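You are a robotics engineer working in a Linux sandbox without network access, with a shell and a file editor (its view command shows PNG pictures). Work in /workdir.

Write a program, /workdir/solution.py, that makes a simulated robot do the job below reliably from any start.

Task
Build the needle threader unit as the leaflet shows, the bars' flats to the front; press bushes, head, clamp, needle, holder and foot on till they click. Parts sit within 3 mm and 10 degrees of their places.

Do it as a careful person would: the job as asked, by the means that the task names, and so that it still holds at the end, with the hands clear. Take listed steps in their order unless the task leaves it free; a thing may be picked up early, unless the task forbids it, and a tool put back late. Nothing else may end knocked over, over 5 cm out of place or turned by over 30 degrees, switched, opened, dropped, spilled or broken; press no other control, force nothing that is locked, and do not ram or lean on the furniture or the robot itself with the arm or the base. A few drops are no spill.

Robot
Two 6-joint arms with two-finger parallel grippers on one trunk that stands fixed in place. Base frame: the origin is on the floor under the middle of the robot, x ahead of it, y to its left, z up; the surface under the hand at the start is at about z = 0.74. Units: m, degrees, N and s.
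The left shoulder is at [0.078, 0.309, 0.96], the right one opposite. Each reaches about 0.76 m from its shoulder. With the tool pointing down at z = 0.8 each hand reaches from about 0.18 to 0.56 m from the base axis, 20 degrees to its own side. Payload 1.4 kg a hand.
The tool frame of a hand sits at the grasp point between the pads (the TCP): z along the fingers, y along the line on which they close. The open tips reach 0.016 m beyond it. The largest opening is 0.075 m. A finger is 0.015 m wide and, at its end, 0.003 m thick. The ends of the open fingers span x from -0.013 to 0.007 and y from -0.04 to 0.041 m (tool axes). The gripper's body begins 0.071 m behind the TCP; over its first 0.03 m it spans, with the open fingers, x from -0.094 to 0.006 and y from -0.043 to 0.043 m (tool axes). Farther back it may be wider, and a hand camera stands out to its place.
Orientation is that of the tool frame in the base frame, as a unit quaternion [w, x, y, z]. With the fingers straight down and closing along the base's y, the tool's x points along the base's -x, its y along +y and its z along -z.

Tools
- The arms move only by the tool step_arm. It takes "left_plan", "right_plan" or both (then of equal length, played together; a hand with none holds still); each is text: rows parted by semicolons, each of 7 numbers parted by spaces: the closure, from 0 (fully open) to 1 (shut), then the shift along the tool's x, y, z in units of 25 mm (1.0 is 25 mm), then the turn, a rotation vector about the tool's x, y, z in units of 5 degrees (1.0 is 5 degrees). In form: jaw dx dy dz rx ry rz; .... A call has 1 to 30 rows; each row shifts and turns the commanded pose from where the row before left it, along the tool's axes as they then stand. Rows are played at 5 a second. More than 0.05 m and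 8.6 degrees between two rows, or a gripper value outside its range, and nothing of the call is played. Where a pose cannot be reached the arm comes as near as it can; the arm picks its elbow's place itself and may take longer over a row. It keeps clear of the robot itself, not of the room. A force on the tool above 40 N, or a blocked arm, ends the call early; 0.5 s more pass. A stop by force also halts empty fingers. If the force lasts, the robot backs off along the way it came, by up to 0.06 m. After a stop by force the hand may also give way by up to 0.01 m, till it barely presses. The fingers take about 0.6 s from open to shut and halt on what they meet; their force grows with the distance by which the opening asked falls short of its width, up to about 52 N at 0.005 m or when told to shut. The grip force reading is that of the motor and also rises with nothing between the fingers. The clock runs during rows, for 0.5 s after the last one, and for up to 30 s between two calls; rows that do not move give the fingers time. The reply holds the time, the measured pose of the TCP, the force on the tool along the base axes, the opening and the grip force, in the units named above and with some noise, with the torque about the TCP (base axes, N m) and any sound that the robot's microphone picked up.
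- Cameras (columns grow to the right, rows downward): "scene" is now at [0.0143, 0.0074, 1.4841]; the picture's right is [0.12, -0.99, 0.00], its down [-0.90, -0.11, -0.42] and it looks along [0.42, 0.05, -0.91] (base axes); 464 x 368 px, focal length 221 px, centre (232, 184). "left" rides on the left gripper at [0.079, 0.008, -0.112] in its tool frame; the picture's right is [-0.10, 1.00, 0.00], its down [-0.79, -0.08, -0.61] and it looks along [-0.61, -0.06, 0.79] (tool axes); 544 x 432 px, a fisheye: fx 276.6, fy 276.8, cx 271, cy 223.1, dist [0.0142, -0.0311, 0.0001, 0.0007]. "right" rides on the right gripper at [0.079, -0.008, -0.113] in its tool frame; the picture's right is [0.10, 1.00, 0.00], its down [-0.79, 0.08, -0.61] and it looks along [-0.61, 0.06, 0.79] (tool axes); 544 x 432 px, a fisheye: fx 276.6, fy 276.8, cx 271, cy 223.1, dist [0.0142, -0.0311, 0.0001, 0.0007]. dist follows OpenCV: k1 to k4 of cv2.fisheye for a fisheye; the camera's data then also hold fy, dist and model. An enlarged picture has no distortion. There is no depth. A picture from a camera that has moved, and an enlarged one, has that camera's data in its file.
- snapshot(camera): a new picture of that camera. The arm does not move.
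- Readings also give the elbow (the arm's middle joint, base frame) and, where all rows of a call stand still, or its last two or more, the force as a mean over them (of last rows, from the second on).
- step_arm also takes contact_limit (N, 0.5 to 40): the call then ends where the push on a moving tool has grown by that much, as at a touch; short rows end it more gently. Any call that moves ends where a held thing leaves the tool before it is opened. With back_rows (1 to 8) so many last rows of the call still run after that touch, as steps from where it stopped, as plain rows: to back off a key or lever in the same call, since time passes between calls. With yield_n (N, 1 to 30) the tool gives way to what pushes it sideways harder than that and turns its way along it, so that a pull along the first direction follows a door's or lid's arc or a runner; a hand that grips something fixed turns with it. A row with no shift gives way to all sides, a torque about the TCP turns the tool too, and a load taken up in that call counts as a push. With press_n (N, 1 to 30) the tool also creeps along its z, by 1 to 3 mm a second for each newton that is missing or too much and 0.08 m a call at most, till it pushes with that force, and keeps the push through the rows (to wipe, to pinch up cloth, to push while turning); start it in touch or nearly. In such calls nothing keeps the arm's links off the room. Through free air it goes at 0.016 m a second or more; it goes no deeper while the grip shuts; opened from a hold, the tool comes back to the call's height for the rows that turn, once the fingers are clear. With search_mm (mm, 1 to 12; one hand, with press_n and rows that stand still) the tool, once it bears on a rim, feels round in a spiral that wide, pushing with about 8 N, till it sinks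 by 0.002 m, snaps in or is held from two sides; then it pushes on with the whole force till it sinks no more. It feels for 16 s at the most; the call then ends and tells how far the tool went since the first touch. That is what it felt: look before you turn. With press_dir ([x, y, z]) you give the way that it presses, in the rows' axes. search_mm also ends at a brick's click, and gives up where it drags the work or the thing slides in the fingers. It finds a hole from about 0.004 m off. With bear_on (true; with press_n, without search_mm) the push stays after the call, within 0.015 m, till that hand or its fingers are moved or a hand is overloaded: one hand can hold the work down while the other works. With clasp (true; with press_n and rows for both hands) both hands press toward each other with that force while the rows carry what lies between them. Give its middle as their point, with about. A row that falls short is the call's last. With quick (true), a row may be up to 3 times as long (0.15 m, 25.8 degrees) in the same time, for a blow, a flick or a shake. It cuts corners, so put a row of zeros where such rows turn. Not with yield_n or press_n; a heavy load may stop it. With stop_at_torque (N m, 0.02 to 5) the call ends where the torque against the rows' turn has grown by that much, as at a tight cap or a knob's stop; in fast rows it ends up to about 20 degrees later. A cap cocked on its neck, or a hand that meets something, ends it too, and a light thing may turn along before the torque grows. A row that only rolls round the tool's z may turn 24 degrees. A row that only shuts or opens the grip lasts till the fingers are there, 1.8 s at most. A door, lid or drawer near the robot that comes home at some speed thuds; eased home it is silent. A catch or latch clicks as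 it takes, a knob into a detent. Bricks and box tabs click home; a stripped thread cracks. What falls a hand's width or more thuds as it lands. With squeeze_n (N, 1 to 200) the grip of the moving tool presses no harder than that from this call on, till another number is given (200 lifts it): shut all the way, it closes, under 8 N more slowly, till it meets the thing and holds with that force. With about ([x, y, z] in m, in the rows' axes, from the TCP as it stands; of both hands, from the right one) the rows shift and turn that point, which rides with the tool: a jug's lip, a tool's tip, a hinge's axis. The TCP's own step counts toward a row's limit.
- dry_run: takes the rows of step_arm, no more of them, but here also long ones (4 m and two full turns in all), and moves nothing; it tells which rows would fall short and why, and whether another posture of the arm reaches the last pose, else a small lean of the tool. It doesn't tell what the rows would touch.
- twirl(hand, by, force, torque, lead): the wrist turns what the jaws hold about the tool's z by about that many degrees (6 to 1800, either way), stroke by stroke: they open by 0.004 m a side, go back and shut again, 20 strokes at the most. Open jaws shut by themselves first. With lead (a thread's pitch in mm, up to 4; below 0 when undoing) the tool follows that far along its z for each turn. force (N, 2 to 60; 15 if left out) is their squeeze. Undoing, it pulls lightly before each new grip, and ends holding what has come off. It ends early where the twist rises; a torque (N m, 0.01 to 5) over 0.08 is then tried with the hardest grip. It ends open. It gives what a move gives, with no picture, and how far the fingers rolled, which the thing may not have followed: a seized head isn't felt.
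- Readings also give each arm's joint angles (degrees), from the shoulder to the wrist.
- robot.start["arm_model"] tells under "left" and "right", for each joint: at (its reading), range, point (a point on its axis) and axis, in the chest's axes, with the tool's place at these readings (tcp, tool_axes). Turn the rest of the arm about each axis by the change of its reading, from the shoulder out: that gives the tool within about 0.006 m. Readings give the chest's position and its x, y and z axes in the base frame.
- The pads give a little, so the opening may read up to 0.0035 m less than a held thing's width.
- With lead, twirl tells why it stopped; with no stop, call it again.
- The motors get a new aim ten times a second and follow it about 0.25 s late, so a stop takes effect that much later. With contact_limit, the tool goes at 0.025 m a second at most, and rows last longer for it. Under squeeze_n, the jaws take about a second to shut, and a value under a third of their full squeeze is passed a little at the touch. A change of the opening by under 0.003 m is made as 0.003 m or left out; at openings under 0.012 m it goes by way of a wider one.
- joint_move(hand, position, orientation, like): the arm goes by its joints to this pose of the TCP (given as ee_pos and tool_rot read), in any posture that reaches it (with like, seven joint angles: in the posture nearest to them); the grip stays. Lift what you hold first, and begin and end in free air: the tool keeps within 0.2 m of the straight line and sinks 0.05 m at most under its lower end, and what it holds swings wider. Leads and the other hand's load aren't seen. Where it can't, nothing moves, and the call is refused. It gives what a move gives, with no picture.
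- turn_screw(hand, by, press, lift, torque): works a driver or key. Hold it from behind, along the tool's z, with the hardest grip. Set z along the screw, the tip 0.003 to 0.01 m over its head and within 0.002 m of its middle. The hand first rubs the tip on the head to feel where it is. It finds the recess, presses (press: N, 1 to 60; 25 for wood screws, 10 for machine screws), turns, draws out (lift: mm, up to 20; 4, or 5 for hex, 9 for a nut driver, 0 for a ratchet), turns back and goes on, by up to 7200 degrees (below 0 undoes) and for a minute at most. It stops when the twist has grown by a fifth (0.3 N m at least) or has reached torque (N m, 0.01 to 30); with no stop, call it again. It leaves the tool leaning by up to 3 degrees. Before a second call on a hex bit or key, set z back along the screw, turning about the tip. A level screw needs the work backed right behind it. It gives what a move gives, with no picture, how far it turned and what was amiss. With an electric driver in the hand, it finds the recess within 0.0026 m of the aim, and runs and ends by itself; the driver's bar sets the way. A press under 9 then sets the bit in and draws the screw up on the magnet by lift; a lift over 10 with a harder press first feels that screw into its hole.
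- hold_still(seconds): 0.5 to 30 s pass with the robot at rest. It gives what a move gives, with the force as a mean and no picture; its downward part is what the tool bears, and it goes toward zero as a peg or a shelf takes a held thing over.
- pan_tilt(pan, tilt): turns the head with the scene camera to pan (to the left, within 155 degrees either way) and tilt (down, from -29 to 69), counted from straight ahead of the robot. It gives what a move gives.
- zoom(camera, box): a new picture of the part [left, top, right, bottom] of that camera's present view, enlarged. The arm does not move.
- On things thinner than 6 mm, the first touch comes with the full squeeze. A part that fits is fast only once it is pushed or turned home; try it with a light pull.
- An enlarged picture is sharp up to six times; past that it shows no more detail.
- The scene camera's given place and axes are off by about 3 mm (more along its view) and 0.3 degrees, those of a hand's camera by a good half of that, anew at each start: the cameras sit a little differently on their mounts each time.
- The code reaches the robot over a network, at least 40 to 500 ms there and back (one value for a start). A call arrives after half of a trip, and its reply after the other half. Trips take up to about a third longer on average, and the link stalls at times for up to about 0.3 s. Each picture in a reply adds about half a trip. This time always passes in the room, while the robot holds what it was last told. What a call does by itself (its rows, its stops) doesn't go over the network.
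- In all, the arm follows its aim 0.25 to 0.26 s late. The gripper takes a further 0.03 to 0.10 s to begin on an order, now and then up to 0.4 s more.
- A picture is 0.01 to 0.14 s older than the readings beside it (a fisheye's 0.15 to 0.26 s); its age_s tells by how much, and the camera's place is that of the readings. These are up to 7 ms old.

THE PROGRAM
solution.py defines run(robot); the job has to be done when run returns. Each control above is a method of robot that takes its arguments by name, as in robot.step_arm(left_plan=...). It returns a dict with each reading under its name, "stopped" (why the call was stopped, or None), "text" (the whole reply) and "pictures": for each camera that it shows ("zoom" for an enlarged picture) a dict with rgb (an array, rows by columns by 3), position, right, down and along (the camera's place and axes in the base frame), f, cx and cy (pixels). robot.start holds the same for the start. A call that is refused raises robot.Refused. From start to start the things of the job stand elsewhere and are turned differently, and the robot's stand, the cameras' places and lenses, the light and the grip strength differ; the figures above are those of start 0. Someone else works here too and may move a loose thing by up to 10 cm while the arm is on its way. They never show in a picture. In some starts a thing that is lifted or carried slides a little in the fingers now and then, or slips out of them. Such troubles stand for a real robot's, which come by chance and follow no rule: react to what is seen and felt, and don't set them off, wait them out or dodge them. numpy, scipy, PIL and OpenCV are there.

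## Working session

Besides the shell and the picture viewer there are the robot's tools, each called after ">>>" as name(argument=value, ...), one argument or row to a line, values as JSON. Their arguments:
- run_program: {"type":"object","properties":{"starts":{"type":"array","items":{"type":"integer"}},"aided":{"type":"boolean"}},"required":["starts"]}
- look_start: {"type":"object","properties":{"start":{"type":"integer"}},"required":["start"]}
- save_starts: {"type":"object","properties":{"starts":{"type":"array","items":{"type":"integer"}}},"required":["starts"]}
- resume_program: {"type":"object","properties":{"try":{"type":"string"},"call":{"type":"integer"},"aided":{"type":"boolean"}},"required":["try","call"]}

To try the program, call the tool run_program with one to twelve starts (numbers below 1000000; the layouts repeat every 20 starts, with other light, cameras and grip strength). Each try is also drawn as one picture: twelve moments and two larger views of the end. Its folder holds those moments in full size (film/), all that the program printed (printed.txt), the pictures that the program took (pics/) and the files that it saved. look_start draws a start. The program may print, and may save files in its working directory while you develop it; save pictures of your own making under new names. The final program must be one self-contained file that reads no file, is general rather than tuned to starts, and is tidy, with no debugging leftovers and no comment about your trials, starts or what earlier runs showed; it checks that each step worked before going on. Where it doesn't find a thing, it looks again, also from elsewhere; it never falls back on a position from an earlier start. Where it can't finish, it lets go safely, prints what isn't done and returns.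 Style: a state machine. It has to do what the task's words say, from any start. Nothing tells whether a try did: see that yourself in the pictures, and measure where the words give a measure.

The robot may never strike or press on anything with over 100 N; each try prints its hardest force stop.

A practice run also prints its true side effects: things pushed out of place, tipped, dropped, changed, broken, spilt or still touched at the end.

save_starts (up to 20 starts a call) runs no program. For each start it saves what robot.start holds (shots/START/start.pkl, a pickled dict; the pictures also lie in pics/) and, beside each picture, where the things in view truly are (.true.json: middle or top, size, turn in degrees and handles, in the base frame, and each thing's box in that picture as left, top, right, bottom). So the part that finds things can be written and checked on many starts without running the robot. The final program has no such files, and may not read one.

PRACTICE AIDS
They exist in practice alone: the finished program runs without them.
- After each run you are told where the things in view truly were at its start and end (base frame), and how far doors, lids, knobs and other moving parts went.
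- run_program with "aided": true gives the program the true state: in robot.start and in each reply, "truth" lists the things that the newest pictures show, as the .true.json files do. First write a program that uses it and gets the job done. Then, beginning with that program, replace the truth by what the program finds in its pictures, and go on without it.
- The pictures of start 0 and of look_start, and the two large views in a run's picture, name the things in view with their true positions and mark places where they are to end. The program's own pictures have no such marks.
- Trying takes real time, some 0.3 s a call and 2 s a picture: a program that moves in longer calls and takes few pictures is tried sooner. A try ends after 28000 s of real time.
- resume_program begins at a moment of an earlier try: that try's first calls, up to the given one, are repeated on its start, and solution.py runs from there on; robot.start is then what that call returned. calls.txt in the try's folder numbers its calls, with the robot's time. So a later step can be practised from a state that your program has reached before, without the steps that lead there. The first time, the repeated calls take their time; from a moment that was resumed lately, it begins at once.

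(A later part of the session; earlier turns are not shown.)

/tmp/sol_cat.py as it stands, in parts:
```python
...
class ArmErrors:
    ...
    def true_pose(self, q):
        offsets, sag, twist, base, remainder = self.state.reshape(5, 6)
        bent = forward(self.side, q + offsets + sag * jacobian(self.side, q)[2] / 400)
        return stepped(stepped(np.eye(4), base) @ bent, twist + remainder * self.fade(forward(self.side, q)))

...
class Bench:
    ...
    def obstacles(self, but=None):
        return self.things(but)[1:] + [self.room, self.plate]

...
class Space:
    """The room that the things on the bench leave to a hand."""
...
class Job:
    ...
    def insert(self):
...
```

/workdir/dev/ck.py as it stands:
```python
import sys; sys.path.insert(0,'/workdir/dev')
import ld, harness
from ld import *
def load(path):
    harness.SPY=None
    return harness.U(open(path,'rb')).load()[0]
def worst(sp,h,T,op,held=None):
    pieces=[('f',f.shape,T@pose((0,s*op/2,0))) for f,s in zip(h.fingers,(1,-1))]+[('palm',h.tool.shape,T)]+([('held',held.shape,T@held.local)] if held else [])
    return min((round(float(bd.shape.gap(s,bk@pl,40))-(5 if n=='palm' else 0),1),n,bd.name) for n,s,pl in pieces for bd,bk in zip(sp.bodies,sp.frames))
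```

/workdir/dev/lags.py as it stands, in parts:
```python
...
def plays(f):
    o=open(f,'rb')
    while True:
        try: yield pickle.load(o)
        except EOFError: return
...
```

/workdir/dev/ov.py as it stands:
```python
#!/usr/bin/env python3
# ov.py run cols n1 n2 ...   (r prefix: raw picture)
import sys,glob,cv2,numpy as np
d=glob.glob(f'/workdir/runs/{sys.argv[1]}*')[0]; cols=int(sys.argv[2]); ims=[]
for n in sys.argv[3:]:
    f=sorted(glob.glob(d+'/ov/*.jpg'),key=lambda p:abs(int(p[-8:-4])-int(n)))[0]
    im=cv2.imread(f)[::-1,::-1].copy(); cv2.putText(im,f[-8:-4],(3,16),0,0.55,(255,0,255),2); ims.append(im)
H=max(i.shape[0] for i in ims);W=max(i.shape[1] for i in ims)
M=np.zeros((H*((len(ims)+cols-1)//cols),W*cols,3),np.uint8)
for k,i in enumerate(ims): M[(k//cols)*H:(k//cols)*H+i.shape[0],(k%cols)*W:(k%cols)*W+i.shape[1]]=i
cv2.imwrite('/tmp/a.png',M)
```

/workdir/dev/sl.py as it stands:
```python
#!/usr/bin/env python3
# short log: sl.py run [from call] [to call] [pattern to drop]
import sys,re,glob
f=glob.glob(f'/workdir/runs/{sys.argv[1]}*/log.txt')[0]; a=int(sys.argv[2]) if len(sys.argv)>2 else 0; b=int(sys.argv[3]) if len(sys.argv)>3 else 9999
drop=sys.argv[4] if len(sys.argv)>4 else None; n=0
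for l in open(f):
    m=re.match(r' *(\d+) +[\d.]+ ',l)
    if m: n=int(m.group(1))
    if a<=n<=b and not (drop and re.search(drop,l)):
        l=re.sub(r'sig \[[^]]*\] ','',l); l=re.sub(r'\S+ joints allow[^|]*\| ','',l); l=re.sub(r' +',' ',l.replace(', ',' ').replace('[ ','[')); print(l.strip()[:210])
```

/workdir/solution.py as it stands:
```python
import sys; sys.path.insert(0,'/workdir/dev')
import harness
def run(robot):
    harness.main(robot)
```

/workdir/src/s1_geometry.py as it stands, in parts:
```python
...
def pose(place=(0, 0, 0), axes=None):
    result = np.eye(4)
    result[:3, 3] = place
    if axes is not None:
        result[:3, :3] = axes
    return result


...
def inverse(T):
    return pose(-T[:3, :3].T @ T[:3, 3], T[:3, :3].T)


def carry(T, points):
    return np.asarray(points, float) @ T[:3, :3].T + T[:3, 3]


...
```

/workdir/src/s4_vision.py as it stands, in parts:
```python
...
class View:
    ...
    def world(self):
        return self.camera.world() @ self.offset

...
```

```bash
cd /workdir; grep -n "search_mm\|press_n" runs/015_start0/solution.py | cut -c1-220; cat runs/015_start0/printed.txt | head -40 | cut -c1-220; ls runs/015_start0; python3 dev/sl.py 022_start24 278 321 | cut -c1-190
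```

```text
20:    r=both(robot,A,[a.rest(25)],press_n=20,press_dir=list(a.cmd[:3,:3].T@[0,0,-1])); print(r['text'],file=out)
21:    r=both(robot,A,[a.rest(5)]); rec('after press_n')
Traceback (most recent call last):
  File "solution.py", line 18, in run
    r=go(forward(1,q0+J.T@np.r_[f,np.cross(arm,f)]/K),5,4); rec(F)
                                                            ~~~^^^
  File "solution.py", line 12, in rec
    q=a.q(r)[0]; c=joints(1,a.cmd); J=jacobian(1,q); J[:3]/=1000; W=np.r_[r['left_mean force'],r['left_ft_torque']]
                                                                          ~^^^^^^^^^^^^^^^^^^^
KeyError: 'left_mean force'
calls.txt
film
film.png
log.txt
pics
printed.txt
solution.py
278 482.8 slide 39 miss [0.47 -0.77 4.35 -0.03 -0.34 0.05] F [-1.8 0.3 -1.3] gap 3.6
# real 616
278 482.8 CARRY shaft gap 3.6 off [76.86 119.66 8.83] tilt [0.48 0.26] yaw -0.1
280 489.7 fit W all 0.58/2196 part 0.90/182 left [0.5 -0.3 -0.5 -0.1 -0.2 0.2] shaft [0.0 -0.4 -0.0 -0.1 0.5 -1.3]
281 489.7 fit Z all 0.69/1587 part 0.71/110 left [0.3 -0.1 0.7 -0.0 -0.0 -0.0] shaft [0.1 -0.0 -0.1 0.0 0.1 1.5]
# real 625
281 489.7 ALIGN shaft gap 3.6 off [-0.01 -0.23 82.18] tilt [0.51 0.04] yaw 0.2 hold [0.07 -0.12 -0.97 0.13 0.66 -0.64]
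282 493.6 slide 7 miss [-1.24 0.33 0.09 0.28 0.02 -0.05] F [0.4 -0.2 -0.5] gap 3.6
283 493.6 fit Z all 0.71/1555 part 0.72/119 left [-0.1 0.2 0.2 -0.0 -0.0 -0.0] shaft [0.1 -0.0 -0.1 0.0 0.3 1.8]
284 495.9 nudge [-2. 1. -0.2 0.2 -0.3 -2. ] ask [0. -0.31 0.42 0. 0. 0.08]
285 495.9 fit Z all 0.70/1826 part 0.68/138 left [0.2 -1.2 -0.0 0.1 0.0 0.1] shaft [0.1 0.0 -0.2 0.1 0.3 1.4]
286 498.2 nudge [2.5 -1.2 2.7 -0.2 -1.1 -3.3] got [-0. -0.34 0.89 0.05 0.01 0.09] ask [0. 0. -0.42 0. 0. 0. ]
287 498.2 fit Z all 0.70/1586 part 0.72/126 left [-0.1 -0.1 -0.3 0.0 -0.0 -0.0] shaft [0.1 -0.0 -0.1 0.1 0.2 1.5]
288 500.4 nudge [0.1 -0.2 0.1 -0.1 -0.9 -4.8] got [0.01 -0.04 -0.38 -0.02 -0.01 0.01] ask [0. 0. 0. 0. 0. -0.06]
289 500.4 fit Z all 0.69/1592 part 0.70/127 left [-0.1 0.2 -0.0 -0.0 -0.0 -0.0] shaft [0.1 -0.0 -0.1 0.0 0.3 1.1]
290 502.6 nudge [-0. -0.2 0.2 -0.1 -1.2 -6. ] got [0.01 -0. 0. -0. 0. -0.04] ask [0. 0. 0. 0. 0. -0.05]
291 502.6 fit Z all 0.69/1604 part 0.70/127 left [-0.0 0.2 -0.0 -0.0 0.0 -0.0] shaft [0.1 -0.0 -0.1 0.1 0.2 0.9]
292 504.9 nudge [-0.1 -0.2 0.2 -0.1 -1.4 -6.9] got [0. 0. -0.02 0.01 -0.01 -0.05] ask [0. 0. 0. 0. 0. -0.04]
293 504.9 fit Z all 0.69/1584 part 0.72/126 left [-0.0 0.2 -0.1 -0.0 0.0 -0.0] shaft [0.0 -0.0 -0.1 0.1 0.2 1.1]
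294 507.1 nudge [-0.2 -0.1 0.4 -0.2 -1.6 -8.1] got [0. 0.02 -0.02 0.01 -0.01 -0.09] ask [0. -0.09 0. 0. 0. 0. ]
295 507.1 fit Z all 0.71/1572 part 0.71/123 left [-0.2 0.3 0.3 -0.0 0.0 -0.1] shaft [0.1 -0.0 -0.1 0.0 0.2 0.7]
296 509.4 nudge [-0.5 0. -0.8 -0.1 -1.6 -8.9] got [0. -0.17 0.03 -0.02 0. 0. ] ask [0. 0. 0. 0. 0. 0.01]
297 509.4 fit Z all 0.71/1620 part 0.72/120 left [0.1 -0.6 -0.0 0.0 -0.0 0.0] shaft [0.0 0.0 -0.0 0.0 0.1 0.6]
298 511.6 nudge [-0.6 -0.1 -0.7 -0.2 -1.7 -9.4] got [0.01 0.02 -0. -0. 0.02 0.06] ask [0. 0. 0. 0. 0. -0.05]
299 511.6 fit Z all 0.70/1574 part 0.72/122 left [-0.1 0.3 0.1 -0.0 0.0 -0.0] shaft [0.0 -0.0 -0.0 0.1 0.2 0.4]
300 513.9 nudge [-0.6 -0. -0.6 -0.2 -1.9 -9.8] got [-0. 0.01 -0.01 0.01 -0.02 -0.08] ask [0. 0. 0. 0. 0. 0.]
301 513.9 fit Z all 0.71/1581 part 0.73/121 left [-0.1 0.3 0.1 -0.0 -0.0 -0.0] shaft [0.0 -0.0 -0.1 0.1 0.2 0.4]
302 516.1 nudge [-0.7 -0.1 -0.5 -0.3 -2.1 -10.2] got [0.01 0. 0.01 -0.01 0.01 0.05] ask [0. 0. 0. 0. 0.08 0. ]
303 516.1 fit Z all 0.71/1577 part 0.72/121 left [0.2 -0.5 -0.1 0.0 -0.0 0.1] shaft [0.0 -0.0 -0.0 0.1 0.1 0.2]
304 518.4 nudge [-0.5 0.4 -0.3 -0.3 -2.3 -10.4] got [0.01 0.03 -0.04 0.03 0.14 -0. ] ask [0. 0. 0. 0. 0. 0.21]
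305 518.4 fit Z all 0.71/1584 part 0.71/124 left [-0.0 -0.1 -0.1 0.0 -0.0 -0.0] shaft [0.0 -0.0 -0.0 0.0 0.2 0.2]
306 520.6 nudge [-0.6 0.1 -0.2 -0.4 -2.5 -10.4] got [-0.01 -0.01 0.02 -0.03 -0.01 0.16] ask [0. 0. 0. 0. 0. 0.06]
307 520.6 fit Z all 0.69/1616 part 0.72/123 left [-0.0 0.2 0.1 -0.0 0.0 -0.0] shaft [0.0 -0.0 -0.1 0.1 0.2 0.3]
308 522.8 nudge [-0.7 -0. -0.2 -0.5 -2.7 -10.7] got [0.01 0.01 -0.02 0.02 0.01 0.05] ask [0. 0. 0. 0. 0. 0.01]
309 522.8 fit Z all 0.73/1797 part 0.72/121 left [0.1 -0.5 -0.2 0.0 0.0 0.0] shaft [0.0 -0.0 -0.1 0.1 0.2 0.2]
309 522.8 ENGAGE shaft gap 3.6 off [1.73 -0.14 74.56] tilt [2.88 -0.37] yaw 10.9
311 526.9 INSERT shaft gap 3.6 off [0.58 0.2 66.86] tilt [3.66 -0.74] yaw 10.8
312 531.6 slide 17 miss [-0.36 0.86 0.38 0.16 0.3 -0.11] F [1.1 -0.9 -0.2] gap 3.6
313 534.6 slide 15 miss [-1.17 0.36 -0.07 0.22 0.32 -0.15] F [-2.2 0.6 0.1] gap 3.6
314 537.5 slide 15 miss [-1.98 0.51 -1.36 0.25 0.46 -0.15] F [-0.9 -0.4 -0.1] gap 3.6
315 540.6 slide 15 miss [-2.63 1.6 -1.26 0.27 0.69 -0.13] F [0.4 0. 0.6] gap 3.6
316 543.3 slide 11 miss [-3.08 1.41 -8.65 0.4 0.82 -0.1 ] F [-1.3 0.6 7.1] gap 3.6
317 546.0 slide 9 miss [-2.87 1.97 -8.55 0.29 0.84 -0.09] F [-1.4 0.1 6.4] gap 3.6
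318 546.0 fit Z all 0.58/1956 part 0.62/219 left [-0.1 1.2 -0.8 -0.1 -0.1 -0.1] shaft [0.1 -0.0 -0.1 -0.1 -0.4 0.4]
318 546.0 RELEASE shaft gap 3.6 off [4.98 -1.89 7.98] tilt [-1.36 0.42] yaw 0.6
320 552.9 slide 35 miss [-0.91 -1.11 -0.8 -0.1 0.06 -0.35] F [-0.1 0. -0.3] gap 14.4
320 552.9 CHECK shaft gap 14.4 off [-0. 0. 0.] tilt [0. -0.] yaw -0.0
321 552.9 fit Z all 0.62/1738 part 0.49/227 left [0.3 0.1 0.5 -0.1 0.0 -0.0] shaft [0.1 0.2 1.1 0.4 0.6 -0.5]
# real 715
321 552.9 CHOOSE shaft
# real 715
321 552.9 PLAN presser spring
321 552.9 APPROACH presser spring left (-45 35) (0 35) at [503. -90. 762.]
```

```bash
cd /workdir; cat runs/015_start20/log.txt | cut -c1-400 | head -60; grep -n "real" runs/022_start0/log.txt | tail -40 | tr '\n' ' '
```

```text
touch None [403.9 424.  754.5] q [ 29.06  34.43 117.83  19.16 124.35  75.77] off [-0.33  3.88  0.98 -4.07 -0.12  0.56] W [-5.47  1.43 16.23 -0.01  0.11  0.01] tau [-1.18  4.59  1.28 -0.66 -0.3   0.2 ]
3 None [403.4 424.8 755.5] q [ 29.28  34.3  117.78  19.42 124.52  75.73] off [-0.22  0.86  0.47  0.17 -1.23  0.03] W [-2.19 -0.27  7.46  0.04 -0.03  0.  ] tau [-0.18  2.17  0.61 -0.25 -0.3   0.05]
6 None [403.1 424.7 755. ] q [ 29.18  34.31 117.84  19.34 124.26  75.65] off [-0.12  1.59  0.82  0.69 -2.04  0.1 ] W [-1.66 -0.51  6.93 -0.02 -0.03  0.  ] tau [-0.03  2.03  0.63 -0.22 -0.39  0.06]
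10 None [402.5 425.1 754.5] q [ 29.24  34.37 117.86  19.34 124.16  75.58] off [-0.18  2.51  1.34  1.28 -3.36  0.17] W [-0.55  0.08 10.01 -0.04 -0.01 -0.03] tau [-0.07  3.3   1.71  0.12 -0.57  0.  ]
15 None [401.8 424.9 754.1] q [ 29.22  34.35 117.99  19.3  124.07  75.59] off [-0.17  3.75  1.91  2.04 -5.05  0.14] W [ 0.35  0.68 14.11 -0.06  0.02 -0.01] tau [-0.18  4.87  2.91  0.43 -0.78 -0.01]
20 None [401.2 424.8 753.3] q [ 29.19  34.51 117.88  19.49 123.93  75.6 ] off [-0.14  4.82  2.7   2.58 -6.68  0.12] W [-0.31  0.44 18.66 -0.14 -0.03 -0.02] tau [-0.17  6.27  3.46  0.36 -1.11  0.02]
25 None [398.1 423.4 751.7] q [ 29.2   34.54 118.28  19.57 123.86  75.62] off [-0.15  6.01  2.99  3.22 -8.38  0.1 ] W [-0.23  0.61 23.75 -0.13 -0.06  0.  ] tau [-0.23  7.97  4.44  0.5  -1.38  0.02]
30 None [395.4 422.3 747.8] q [ 29.18  35.16 118.31  19.68 123.67  75.67] off [-0.12  6.62  3.65  3.84 -9.98  0.03] W [-0.73  0.42 26.94 -0.13 -0.19  0.02] tau [-0.25  8.97  4.78  0.47 -1.61  0.02]
20 None [401.  424.8 753.2] q [ 29.17  34.52 117.85  19.57 123.84  75.6 ] off [-0.11  4.81  2.73  2.5  -6.59  0.12] W [-1.82  0.13 22.44 -0.02 -0.06 -0.01] tau [-0.26  7.32  3.64  0.18 -1.17  0.03]
10 None [402.7 424.8 754.5] q [ 29.17  34.37 117.85  19.34 124.14  75.62] off [-0.11  2.51  1.36  1.27 -3.34  0.12] W [-1.82 -0.16 13.47 -0.02 -0.06 -0.03] tau [-0.14  4.28  1.91 -0.03 -0.72  0.02]
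5 None [403.3 424.4 755.4] q [ 29.16  34.22 117.91  19.26 124.35  75.59] off [-0.1   1.43  0.6   0.63 -1.77  0.16] W [-1.2   0.41  8.26  0.   -0.02 -0.01] tau [-0.28  2.66  1.24  0.02 -0.35  0.01]
0 None [403.6 424.4 756. ] q [ 29.26  34.19 117.86  19.35 124.63  75.73] off [-0.21  0.24 -0.03 -0.2  -0.28  0.04] W [-1.77 -0.32  3.99  0.01  0.   -0.02] tau [-0.09  1.02  0.05 -0.3  -0.15  0.05]
rest None [403.6 424.4 756. ] q [ 29.26  34.19 117.86  19.35 124.63  75.73] off [-0.21  0.24 -0.03 -0.2  -0.28  0.04] W [-1.4  -0.03  2.76  0.05 -0.01  0.04] tau [-0.2   0.72  0.04 -0.19 -0.02  0.06]
time: 42.8
left_ee_pos: [0.4037, 0.4247, 0.7541]
left_tool_rot: [0.287, 0.386, 0.866, -0.132]
left_force: [-9.6, 2.0, 21.5]
left_mean force: [-7.91, 0.78, 18.83]
left_ft_torque: [0.03, 0.06, -0.11]
left_finger_gap: 0.0
left_grip_force: 38.9
left_joint angles: [-29.9, 34.9, 0.0, 117.6, 19.1, 53.9, -75.3]
left_elbow: [0.208, 0.385, 1.1758]
right_ee_pos: [0.3005, -0.1424, 0.9895]
right_tool_rot: [0.002, -0.005, 1.0, 0.013]
right_force: [0.3, 0.4, -0.6]
right_mean force: [-0.12, -0.1, -0.06]
right_ft_torque: [0.02, -0.03, 0.0]
right_finger_gap: 0.075
right_grip_force: 0.0
right_joint angles: [28.4, 10.9, 0.0, 90.4, 77.8, 88.7, 27.8]
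right_elbow: [0.122, -0.2667, 1.219]
left joints allow a turn about the tool's z of: [40.0, -200.0]
chest position: [-0.0004, -0.0001, 0.9599]
chest axes: [[1.0, 0.0, 0.0005], [0.0, 1.0, 0.0003], [-0.0005, -0.0003, 1.0]]
head pan, tilt: [2.4, 65.1]
after press_n None [403.7 424.7 754.1] q [ 29.94  34.94 117.57  19.2  126.05  75.24] off [-0.88 -0.51  0.26 -0.05 -1.7   0.53] W [-9.14  0.94 21.44  0.02  0.04 -0.1 ] tau [-1.36  5.73  0.88 -1.27 -0.53  0.21]
up 60 None [396.6 417.7 772.9] q [ 29.35  31.42 117.45  24.61 125.67  75.31] off [-0.29 -6.   -2.74  6.67 -1.31  0.45] W [-0.33 -0.13 -1.87 -0.03 -0.03  0.01] tau [-0.01 -0.67 -0.5  -0.1   0.08  0.02]
[403.9 424.  814.5]
178:# real 335 195:# real 387 197:# real 387 217:# real 423 221:# real 430 242:# real 477 244:# real 477 260:# real 514 264:# real 522 289:# real 571 291:# real 571 311:# real 608 315:# real 616 340:# real 665 342:# real 665 360:# real 700 364:# real 709 390:# real 756 392:# real 756 424:# real 808 428:# real 819 449:# real 871 451:# real 871 471:# real 906 475:# real 916 515:# real 988 517:# real 988 549:# real 1040 553:# real 1048 571:# real 1087 573:# real 1087 605:# real 1141 609:# real 1150 647:# real 1209 649:# real 1209 681:# real 1260 685:# real 1271 704:# real 1332 719:# real 1394 734:# real 1449 
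```

```bash
cd /workdir; python3 dev/sl.py 022_start24 372 381 | cut -c1-170; python3 dev/sl.py 022_start0 270 279 | cut -c1-170;  python3 dev/sl.py 022_start0 355 363 | cut -c1-170; grep APPROACH runs/022_start0/log.txt | cut -c1-90; python3 dev/ov.py 022_start24 2 378 380; cp /tmp/a.png /tmp/b.png; python3 dev/ov.py 022_start0 2 276 360; python3 -c "
import cv2,numpy as np
cv2.imwrite('/tmp/a.png',np.vstack([cv2.imread('/tmp/b.png'),cv2.imread('/tmp/a.png')]))"
```

```text
372 631.0 fit Z all 0.47/808 part 0.40/487 left [0.0 -0.0 -0.0 -0.0 -0.0 -0.0] presser s [0.0 -0.0 0.0 -0.1 -0.0 -0.1]
372 631.0 ENGAGE presser spring gap 12.0 off [0.23 -0.13 90.47] tilt [-0.49 -0.7 ] yaw 43.1
374 635.3 INSERT presser spring gap 12.0 off [-0.19 -0.3 81.05] tilt [0.5 -1.18] yaw 43.1
375 638.4 slide 15 miss [ 0.01 0.3 -13.26 0.54 1.3 0.12] F [-1.1 -0.6 3.6] gap 12.0
376 641.4 slide 15 miss [ 0.37 0.42 -13.79 0.49 1.25 0.18] F [-5.9 1.4 3.1] gap 12.0
377 644.3 slide 15 miss [ 0.47 0.29 -14.44 0.49 1.13 0.18] F [-4.7 0.4 2.9] gap 12.0
378 644.3 fit Z all 0.41/903 part 0.44/511 left [-0.8 -0.1 0.3 -0.1 -0.1 -0.6] presser s [-0.1 -0.0 -0.1 0.2 0.0 -0.1]
378 644.3 RELEASE presser spring gap 12.0 off [0.49 -0.97 69.15] tilt [-0.09 0.05] yaw 45.2
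380 650.9 slide 50 miss [-0.69 -1.36 -2.11 0.17 0.29 -0.19] F [1.5 0.1 -0.3] gap 26.8
380 650.9 CHECK presser spring gap 26.8 off [-0. 0. 0.] tilt [0. -0.] yaw 45.0
381 650.9 fit Z all 0.47/1610 part 0.34/146 left [0.5 2.1 2.4 -0.4 0.0 -0.4] presser s [-0.1 -0.2 -0.2 0.7 -0.2 -0.0]
# real 833
381 650.9 CHOOSE presser spring
# real 833
381 650.9 PLAN return spring
381 650.9 FINISH return spring
270 409.6 INSERT shaft gap 3.7 off [-0.32 -0.06 67.45] tilt [1.08 -1.52] yaw 0.5
271 412.5 slide 15 miss [-0.71 0.93 2.37 -0.46 0.01 -0.07] F [1.2 -2.2 0.2] gap 3.7
272 415.4 slide 15 miss [-0.38 0.17 -0.6 -0.08 0.24 -0.01] F [0.5 0.4 -0.1] gap 3.7
273 418.0 slide 15 miss [-0.74 -0.33 -1.21 0.1 0.35 -0.27] F [-0.8 0.6 0.4] gap 3.7
274 420.6 slide 15 miss [0.07 0.65 -0.18 -0.09 0.37 0.12] F [0.5 0.1 0.5] gap 3.7
275 422.8 slide 8 miss [0.01 0.55 -1.26 -0.08 0.25 0.05] F [0.1 0.2 0.1] gap 3.7
276 422.8 fit Z all 0.67/1662 part 0.63/215 left [-0.1 0.5 -0.1 -0.1 -0.1 -0.0] shaft [0.0 0.1 -0.0 0.1 0.1 -0.7]
276 422.8 RELEASE shaft gap 3.7 off [0.86 -0.11 0.54] tilt [-0.26 -0.12] yaw -0.7
277 424.6 !! step_arm None heard: pop
278 427.6 !! step_arm None heard: snap
278 427.6 slide 35 miss [0.53 1.15 1.27 -0.35 -0.2 0.27] F [0.2 -0.1 -0.5] gap 14.7
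278 427.6 CHECK shaft gap 14.7 off [0. 0. 0.] tilt [-0. -0.] yaw -0.0
279 427.6 fit Z all 0.67/1656 part 0.73/217 left [0.6 -0.0 0.0 0.1 0.0 0.0] shaft [0.1 0.1 -0.7 -0.1 0.4 -0.2]
# real 571
279 427.6 CHOOSE shaft
# real 571
279 427.6 PLAN presser spring
279 427.6 APPROACH presser spring right (15 16) (15 16) at [350. -195. 761.]
355 564.4 INSERT return spring gap 8.7 off [-1.22 0.01 41.57] tilt [1.43 -1.08] yaw -74.4
356 567.2 slide 15 miss [-0.17 1.31 1.13 -0.28 0.15 0.09] F [1.5 -1.6 0. ] gap 8.7
357 570.0 slide 15 miss [-0.49 0.47 -0.49 -0.08 0.33 -0. ] F [-0.6 0.5 -0.1] gap 8.7
358 572.5 slide 12 miss [0.3 1.02 -3.76 0.01 0.08 0.06] F [-1.2 1.6 3.4] gap 8.7
359 574.5 slide 4 miss [-0.3 0.62 -3.58 0.24 0.18 -0.11] F [-1.2 2.6 6.3] gap 8.7
360 574.5 fit Z all 0.36/1400 part 0.37/158 left [-0.8 -0.7 1.1 0.1 -0.0 0.1] return sp [0.0 0.1 -0.0 -0.1 0.0 -0.4]
360 574.5 RELEASE return spring gap 8.7 off [0.09 -1.47 2.36] tilt [-0.03 0.07] yaw -75.3
361 577.1 !! step_arm None heard: pop
362 580.9 !! step_arm None heard: snap
362 580.9 slide 50 miss [0.47 1.14 0.63 -0.03 -0.18 0.03] F [-0.1 -1.4 -0.7] gap 23.7
362 580.9 CHECK return spring gap 23.7 off [-0. 0. 0.] tilt [-0. -0.] yaw -75.0
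363 580.9 fit Z all 0.42/2174 part 0.14/151 left [0.3 -0.2 -0.1 -0.1 -0.1 0.1] return sp [-0.1 -0.3 -1.7 1.0 -0.5 0.5]
# real 756
363 580.9 CHOOSE return spring
# real 756
363 580.9 PLAN oil ring
363 580.9 APPROACH oil ring right (30 35) (15 35) at [350. -130. 761.]
  35   46.8 APPROACH rear bush right (30, 12) (45, 12) at [452. -88. 753.]
 120  149.3 APPROACH front bush left (-29, 16) (-15, 16) at [453.  94. 753.]
 163  219.0 APPROACH presser bar right (24, 30) (24, 30) at [ 420. -195.  753.]
 203  291.9 APPROACH needle bar right (24, 35) (24, 35) at [ 420. -130.  753.]
 240  354.2 APPROACH shaft left (-8, 25) (-8, 25) at [421. 140. 753.]
 279  427.6 APPROACH presser spring right (15, 16) (15, 16) at [ 350. -195.  761.]
 322  507.6 APPROACH return spring left (-15, 30) (-90, 30) at [421. 205. 761.]
 363  580.9 APPROACH oil ring right (30, 35) (15, 35) at [ 350. -130.  761.]
 415  662.6 APPROACH lever left (0, 30) (0, 30) at [351. 140. 761.]
 474  741.2 APPROACH presser collar right (0, 25) (30, 25) at [ 350. -260.  761.]
 522  815.9 APPROACH stop collar left (-15, 25) (-60, 25) at [351. 230. 761.]
 592  903.2 APPROACH head right (90, 20) (90, 20) at [291. 140. 761.]
```

View /tmp/a.png

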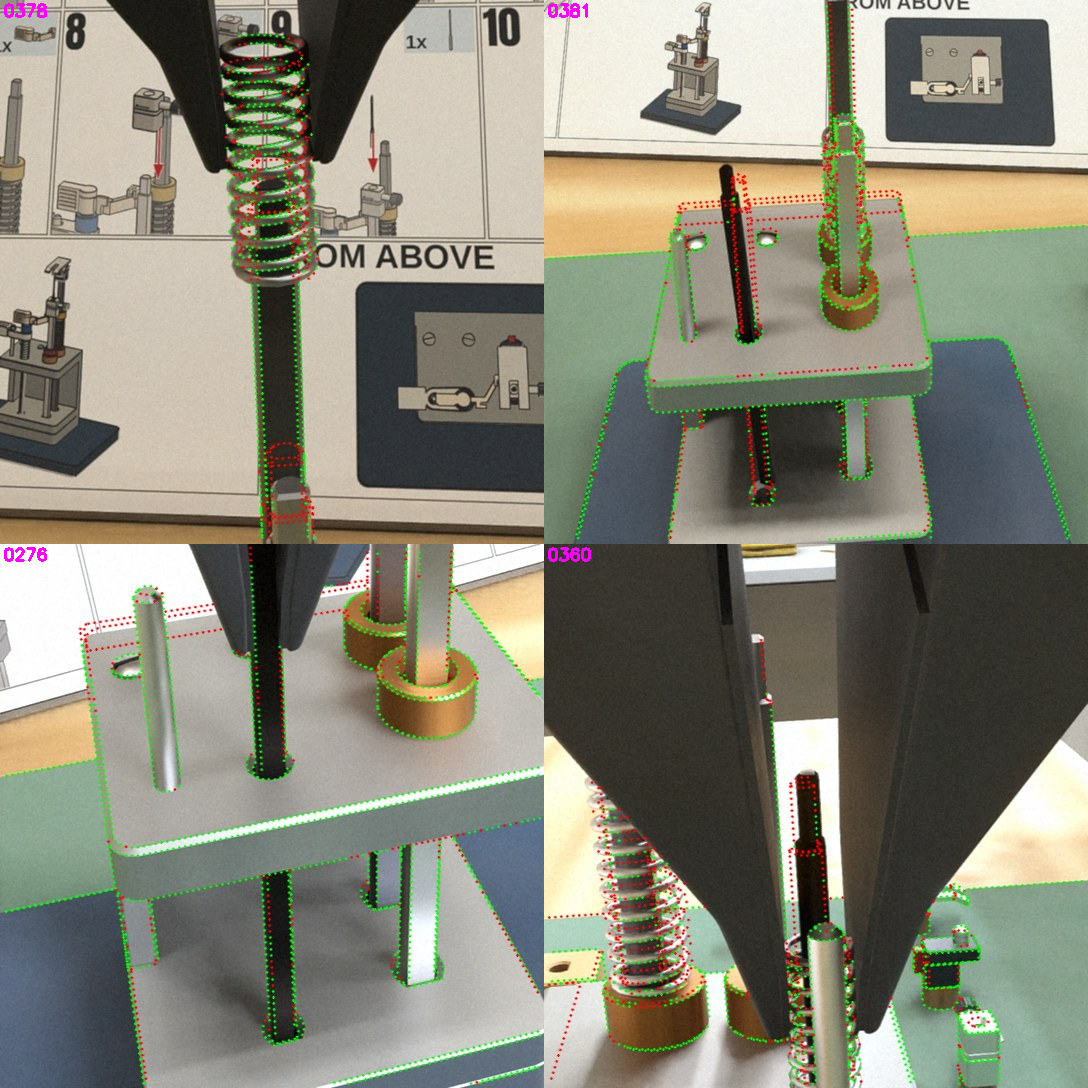

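```bash
cd /workdir; cat > /tmp/t3.py <<'E'
import sys; sys.path.insert(0,'/workdir/dev')
from ck import *
f=open('/workdir/runs/022_start0/plays.pkl','rb');P={}
try:
    while 1:p=pickle.load(f);P[p['n']]=p
except EOFError:pass
for ckn,n,gaps in(('0279_choose_shaft',277,(3.7,14.7)),('0363_choose_return_spring',361,(8.7,23.7)),('0240_choose_needle_bar',238,(6,21)),('0322_choose_presser_spring',320,(12,26)),('0415_choose_oil_ring',413,(13,28)),('0474_choose_lever',472,(41,56)),('0592_choose_stop_collar',590,(10,25))):
    j=load(f'/workdir/runs/022_start0/ck/{ckn}.pkl'); h=j.hand
    p=P[n]; sp=Space([b for b in j.bench.obstacles(j.part)])
    print(ckn,p['by'],'open',j.place.opening,'F',p['F'],'dq',np.degrees(p['q']-p['q0']))
    T=h.errors.true_pose(p['q0'])
    for g in gaps:
        pieces=[(s,f.shape,T@pose((0,s*g/2,0))) for f,s in zip(h.fingers,(1,-1))]
        print('  ',g,sorted((round(float(bd.shape.gap(s,bk@pl,40)),1),k,bd.name) for k,s,pl in pieces for bd,bk in zip(sp.bodies,sp.frames))[:4])
E
OMP_NUM_THREADS=1 python3 /tmp/t3.py
```

```text
0279_choose_shaft open_to open 14.8 F [-0.65  1.07  1.53] dq [ 0.34  0.08 -0.04  0.17 -0.14  0.22]
   3.7 [(4.3, -1, 'presser bar'), (7.6, 1, 'frame'), (12.8, -1, 'needle bar'), (16.1, -1, 'frame')]
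   14.7 [(2.3, 1, 'frame'), (4.8, -1, 'presser bar'), (7.7, -1, 'needle bar'), (15.7, -1, 'front bush')]
0363_choose_return_spring open_to open 23.8 F [-3.16  2.01  3.7 ] dq [-0.21 -0.26  0.04  1.32  1.18 -0.08]
   8.7 [(1.3, 1, 'shaft'), (2.6, 1, 'frame'), (3.0, -1, 'frame'), (3.4, -1, 'shaft')]
   23.7 [(3.5, 1, 'presser bar'), (8.5, 1, 'frame'), (8.7, -1, 'frame'), (8.7, 1, 'shaft')]
0240_choose_needle_bar open_to open 21 F [-0.7  -0.95  1.21] dq [-0.01  0.04 -0.12  0.14 -0.2  -0.  ]
   6 [(5.4, -1, 'presser bar'), (7.3, 1, 'presser bar'), (8.2, -1, 'front bush'), (8.2, 1, 'front bush')]
   21 [(5.4, -1, 'presser bar'), (8.2, -1, 'front bush'), (8.2, 1, 'front bush'), (13.8, -1, 'frame')]
0322_choose_presser_spring open_to open 26.5 F [0.   0.21 0.54] dq [-0.11  0.1  -0.23  0.19 -0.1  -0.03]
   12 [(2.1, -1, 'presser bar'), (2.3, 1, 'needle bar'), (2.9, 1, 'presser bar'), (8.0, -1, 'needle bar')]
   26 [(5.7, 1, 'needle bar'), (9.1, -1, 'presser bar'), (9.9, 1, 'presser bar'), (11.1, 1, 'shaft')]
0415_choose_oil_ring open_to open 28 F [0.19 0.08 0.64] dq [ 0.01  0.13 -0.2   0.13 -0.07  0.04]
   13 [(1.6, -1, 'front bush'), (1.6, -1, 'needle bar'), (2.1, 1, 'front bush'), (2.9, -1, 'presser spring')]
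   28 [(2.9, 1, 'shaft'), (4.4, -1, 'presser spring'), (4.6, -1, 'front bush'), (4.7, 1, 'return spring')]
0474_choose_lever open_to open 56.5 F [-0.15  0.34  0.38] dq [ 0.19  0.12 -0.11  0.06  0.03  0.17]
   41 [(3.0, -1, 'return spring'), (3.5, -1, 'shaft'), (6.2, -1, 'presser bar'), (10.3, -1, 'needle bar')]
   56 [(3.4, -1, 'needle bar'), (6.1, -1, 'presser bar'), (8.2, -1, 'oil ring'), (8.8, -1, 'return spring')]
0592_choose_stop_collar open_to open 25 F [ 0.88 -0.74  0.67] dq [-0.06  0.02  0.04 -0.05  0.11  0.1 ]
   10 [(0.6, 1, 'shaft'), (1.8, -1, 'lever'), (1.9, 1, 'lever'), (4.6, -1, 'shaft')]
   25 [(3.5, 1, 'lever'), (7.7, -1, 'lever'), (8.1, 1, 'shaft'), (9.1, -1, 'needle bar')]
```

```bash
cd /workdir; cat >> /tmp/t3.py <<'E'
    g=gaps[1]
    for nm,hs in(('presser bar',(164.5,156)),('needle bar',(130.5,122)),('shaft',(117.6,))):
        b=j.bench.named[nm]
        if b.done or nm==j.part.name:
            for hh in hs:
                x,y,z=carry(inverse(T)@b.world(),(0,0,hh)); back=np.interp(-z,[-15.5,-4.4,11.7,52,68],[-3.6,-14.5,-26.4,-62.5,-68]); out=np.interp(-z,[-15.5,-4.4,11.7,52,68],[3,4.9,7.7,23.8,24])
                print('      ',nm,hh,'x %.1f (back %.1f) y-in %.1f (outer %.1f) z %.1f'%(x,back,abs(y)-g/2,out,z))
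E
OMP_NUM_THREADS=1 python3 /tmp/t3.py | grep -v "^   [0-9]" | cut -c1-100; ls /tmp/m*.png; ls runs/022_start0/film | head -20
```

```text
0279_choose_shaft open_to open 14.8 F [-0.65  1.07  1.53] dq [ 0.34  0.08 -0.04  0.17 -0.14  0.22]
       presser bar 164.5 x -55.1 (back -46.8) y-in 16.0 (outer 16.8) z -34.5
       presser bar 156 x -51.3 (back -40.0) y-in 16.0 (outer 13.8) z -26.9
       needle bar 130.5 x -22.4 (back -27.3) y-in 18.8 (outer 8.1) z -12.7
       needle bar 122 x -18.7 (back -21.5) y-in 18.8 (outer 6.5) z -5.1
       shaft 117.6 x -8.0 (back -21.2) y-in -6.6 (outer 6.5) z -4.7
0363_choose_return_spring open_to open 23.8 F [-3.16  2.01  3.7 ] dq [-0.21 -0.26  0.04  1.32  1.18 
       presser bar 164.5 x -60.6 (back -52.7) y-in 14.0 (outer 19.4) z -41.0
       presser bar 156 x -56.2 (back -46.2) y-in 14.0 (outer 16.5) z -33.8
       needle bar 130.5 x -42.7 (back -26.9) y-in -5.9 (outer 7.9) z -12.2
       needle bar 122 x -38.2 (back -21.4) y-in -5.9 (outer 6.5) z -5.0
       shaft 117.6 x -11.7 (back -29.7) y-in -11.0 (outer 9.1) z -15.3
0240_choose_needle_bar open_to open 21 F [-0.7  -0.95  1.21] dq [-0.01  0.04 -0.12  0.14 -0.2  -0.  
       presser bar 164.5 x -55.4 (back -44.8) y-in -3.4 (outer 15.9) z -32.2
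       presser bar 156 x -50.2 (back -38.8) y-in -3.4 (outer 13.2) z -25.5
       needle bar 130.5 x -20.1 (back -30.7) y-in -10.2 (outer 9.6) z -16.5
       needle bar 122 x -14.9 (back -25.0) y-in -10.2 (outer 7.4) z -9.8
0322_choose_presser_spring open_to open 26.5 F [0.   0.21 0.54] dq [-0.11  0.1  -0.23  0.19 -0.1  -0
       presser bar 164.5 x -17.4 (back -61.4) y-in -13.0 (outer 23.3) z -50.8
       presser bar 156 x -14.9 (back -54.2) y-in -13.0 (outer 20.1) z -42.7
       needle bar 130.5 x 10.9 (back -37.4) y-in -7.9 (outer 12.6) z -23.9
       needle bar 122 x 13.4 (back -30.1) y-in -8.0 (outer 9.3) z -15.8
       shaft 117.6 x 12.9 (back -25.3) y-in 20.5 (outer 7.4) z -10.2
0415_choose_oil_ring open_to open 28 F [0.19 0.08 0.64] dq [ 0.01  0.13 -0.2   0.13 -0.07  0.04]
       presser bar 164.5 x -59.5 (back -52.6) y-in -7.2 (outer 19.4) z -40.9
       presser bar 156 x -54.5 (back -46.4) y-in -7.3 (outer 16.6) z -34.0
       needle bar 130.5 x -24.0 (back -38.0) y-in -12.3 (outer 12.9) z -24.6
       needle bar 122 x -19.1 (back -31.8) y-in -12.4 (outer 10.1) z -17.7
       shaft 117.6 x -17.4 (back -27.5) y-in 12.9 (outer 8.2) z -12.9
0474_choose_lever open_to open 56.5 F [-0.15  0.34  0.38] dq [ 0.19  0.12 -0.11  0.06  0.03  0.17]
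       presser bar 164.5 x -54.4 (back -44.2) y-in 13.8 (outer 15.6) z -31.5
       presser bar 156 x -50.0 (back -37.7) y-in 13.9 (outer 12.7) z -24.3
       needle bar 130.5 x -19.8 (back -27.5) y-in 14.2 (outer 8.2) z -12.9
       needle bar 122 x -15.4 (back -21.9) y-in 14.3 (outer 6.6) z -5.6
       shaft 117.6 x -7.8 (back -20.7) y-in -13.6 (outer 6.4) z -4.0
0592_choose_stop_collar open_to open 25 F [ 0.88 -0.74  0.67] dq [-0.06  0.02  0.04 -0.05  0.11  0.1
       presser bar 164.5 x -54.0 (back -37.9) y-in -1.5 (outer 12.8) z -24.5
       presser bar 156 x -50.4 (back -31.0) y-in -1.6 (outer 9.8) z -16.8
       needle bar 130.5 x -30.7 (back -16.4) y-in -5.8 (outer 5.4) z 1.8
       needle bar 122 x -27.1 (back -9.5) y-in -5.7 (outer 4.0) z 9.5
       shaft 117.6 x -0.4 (back -15.9) y-in -10.4 (outer 5.2) z 2.6
/tmp/m.png
/tmp/m1.png
/tmp/m2.png
00_0s.png
01_36s.png
02_72s.png
03_110s.png
04_158s.png
05_228s.png
06_319s.png
07_466s.png
08_645s.png
09_755s.png
10_885s.png
11_1021s.png
```

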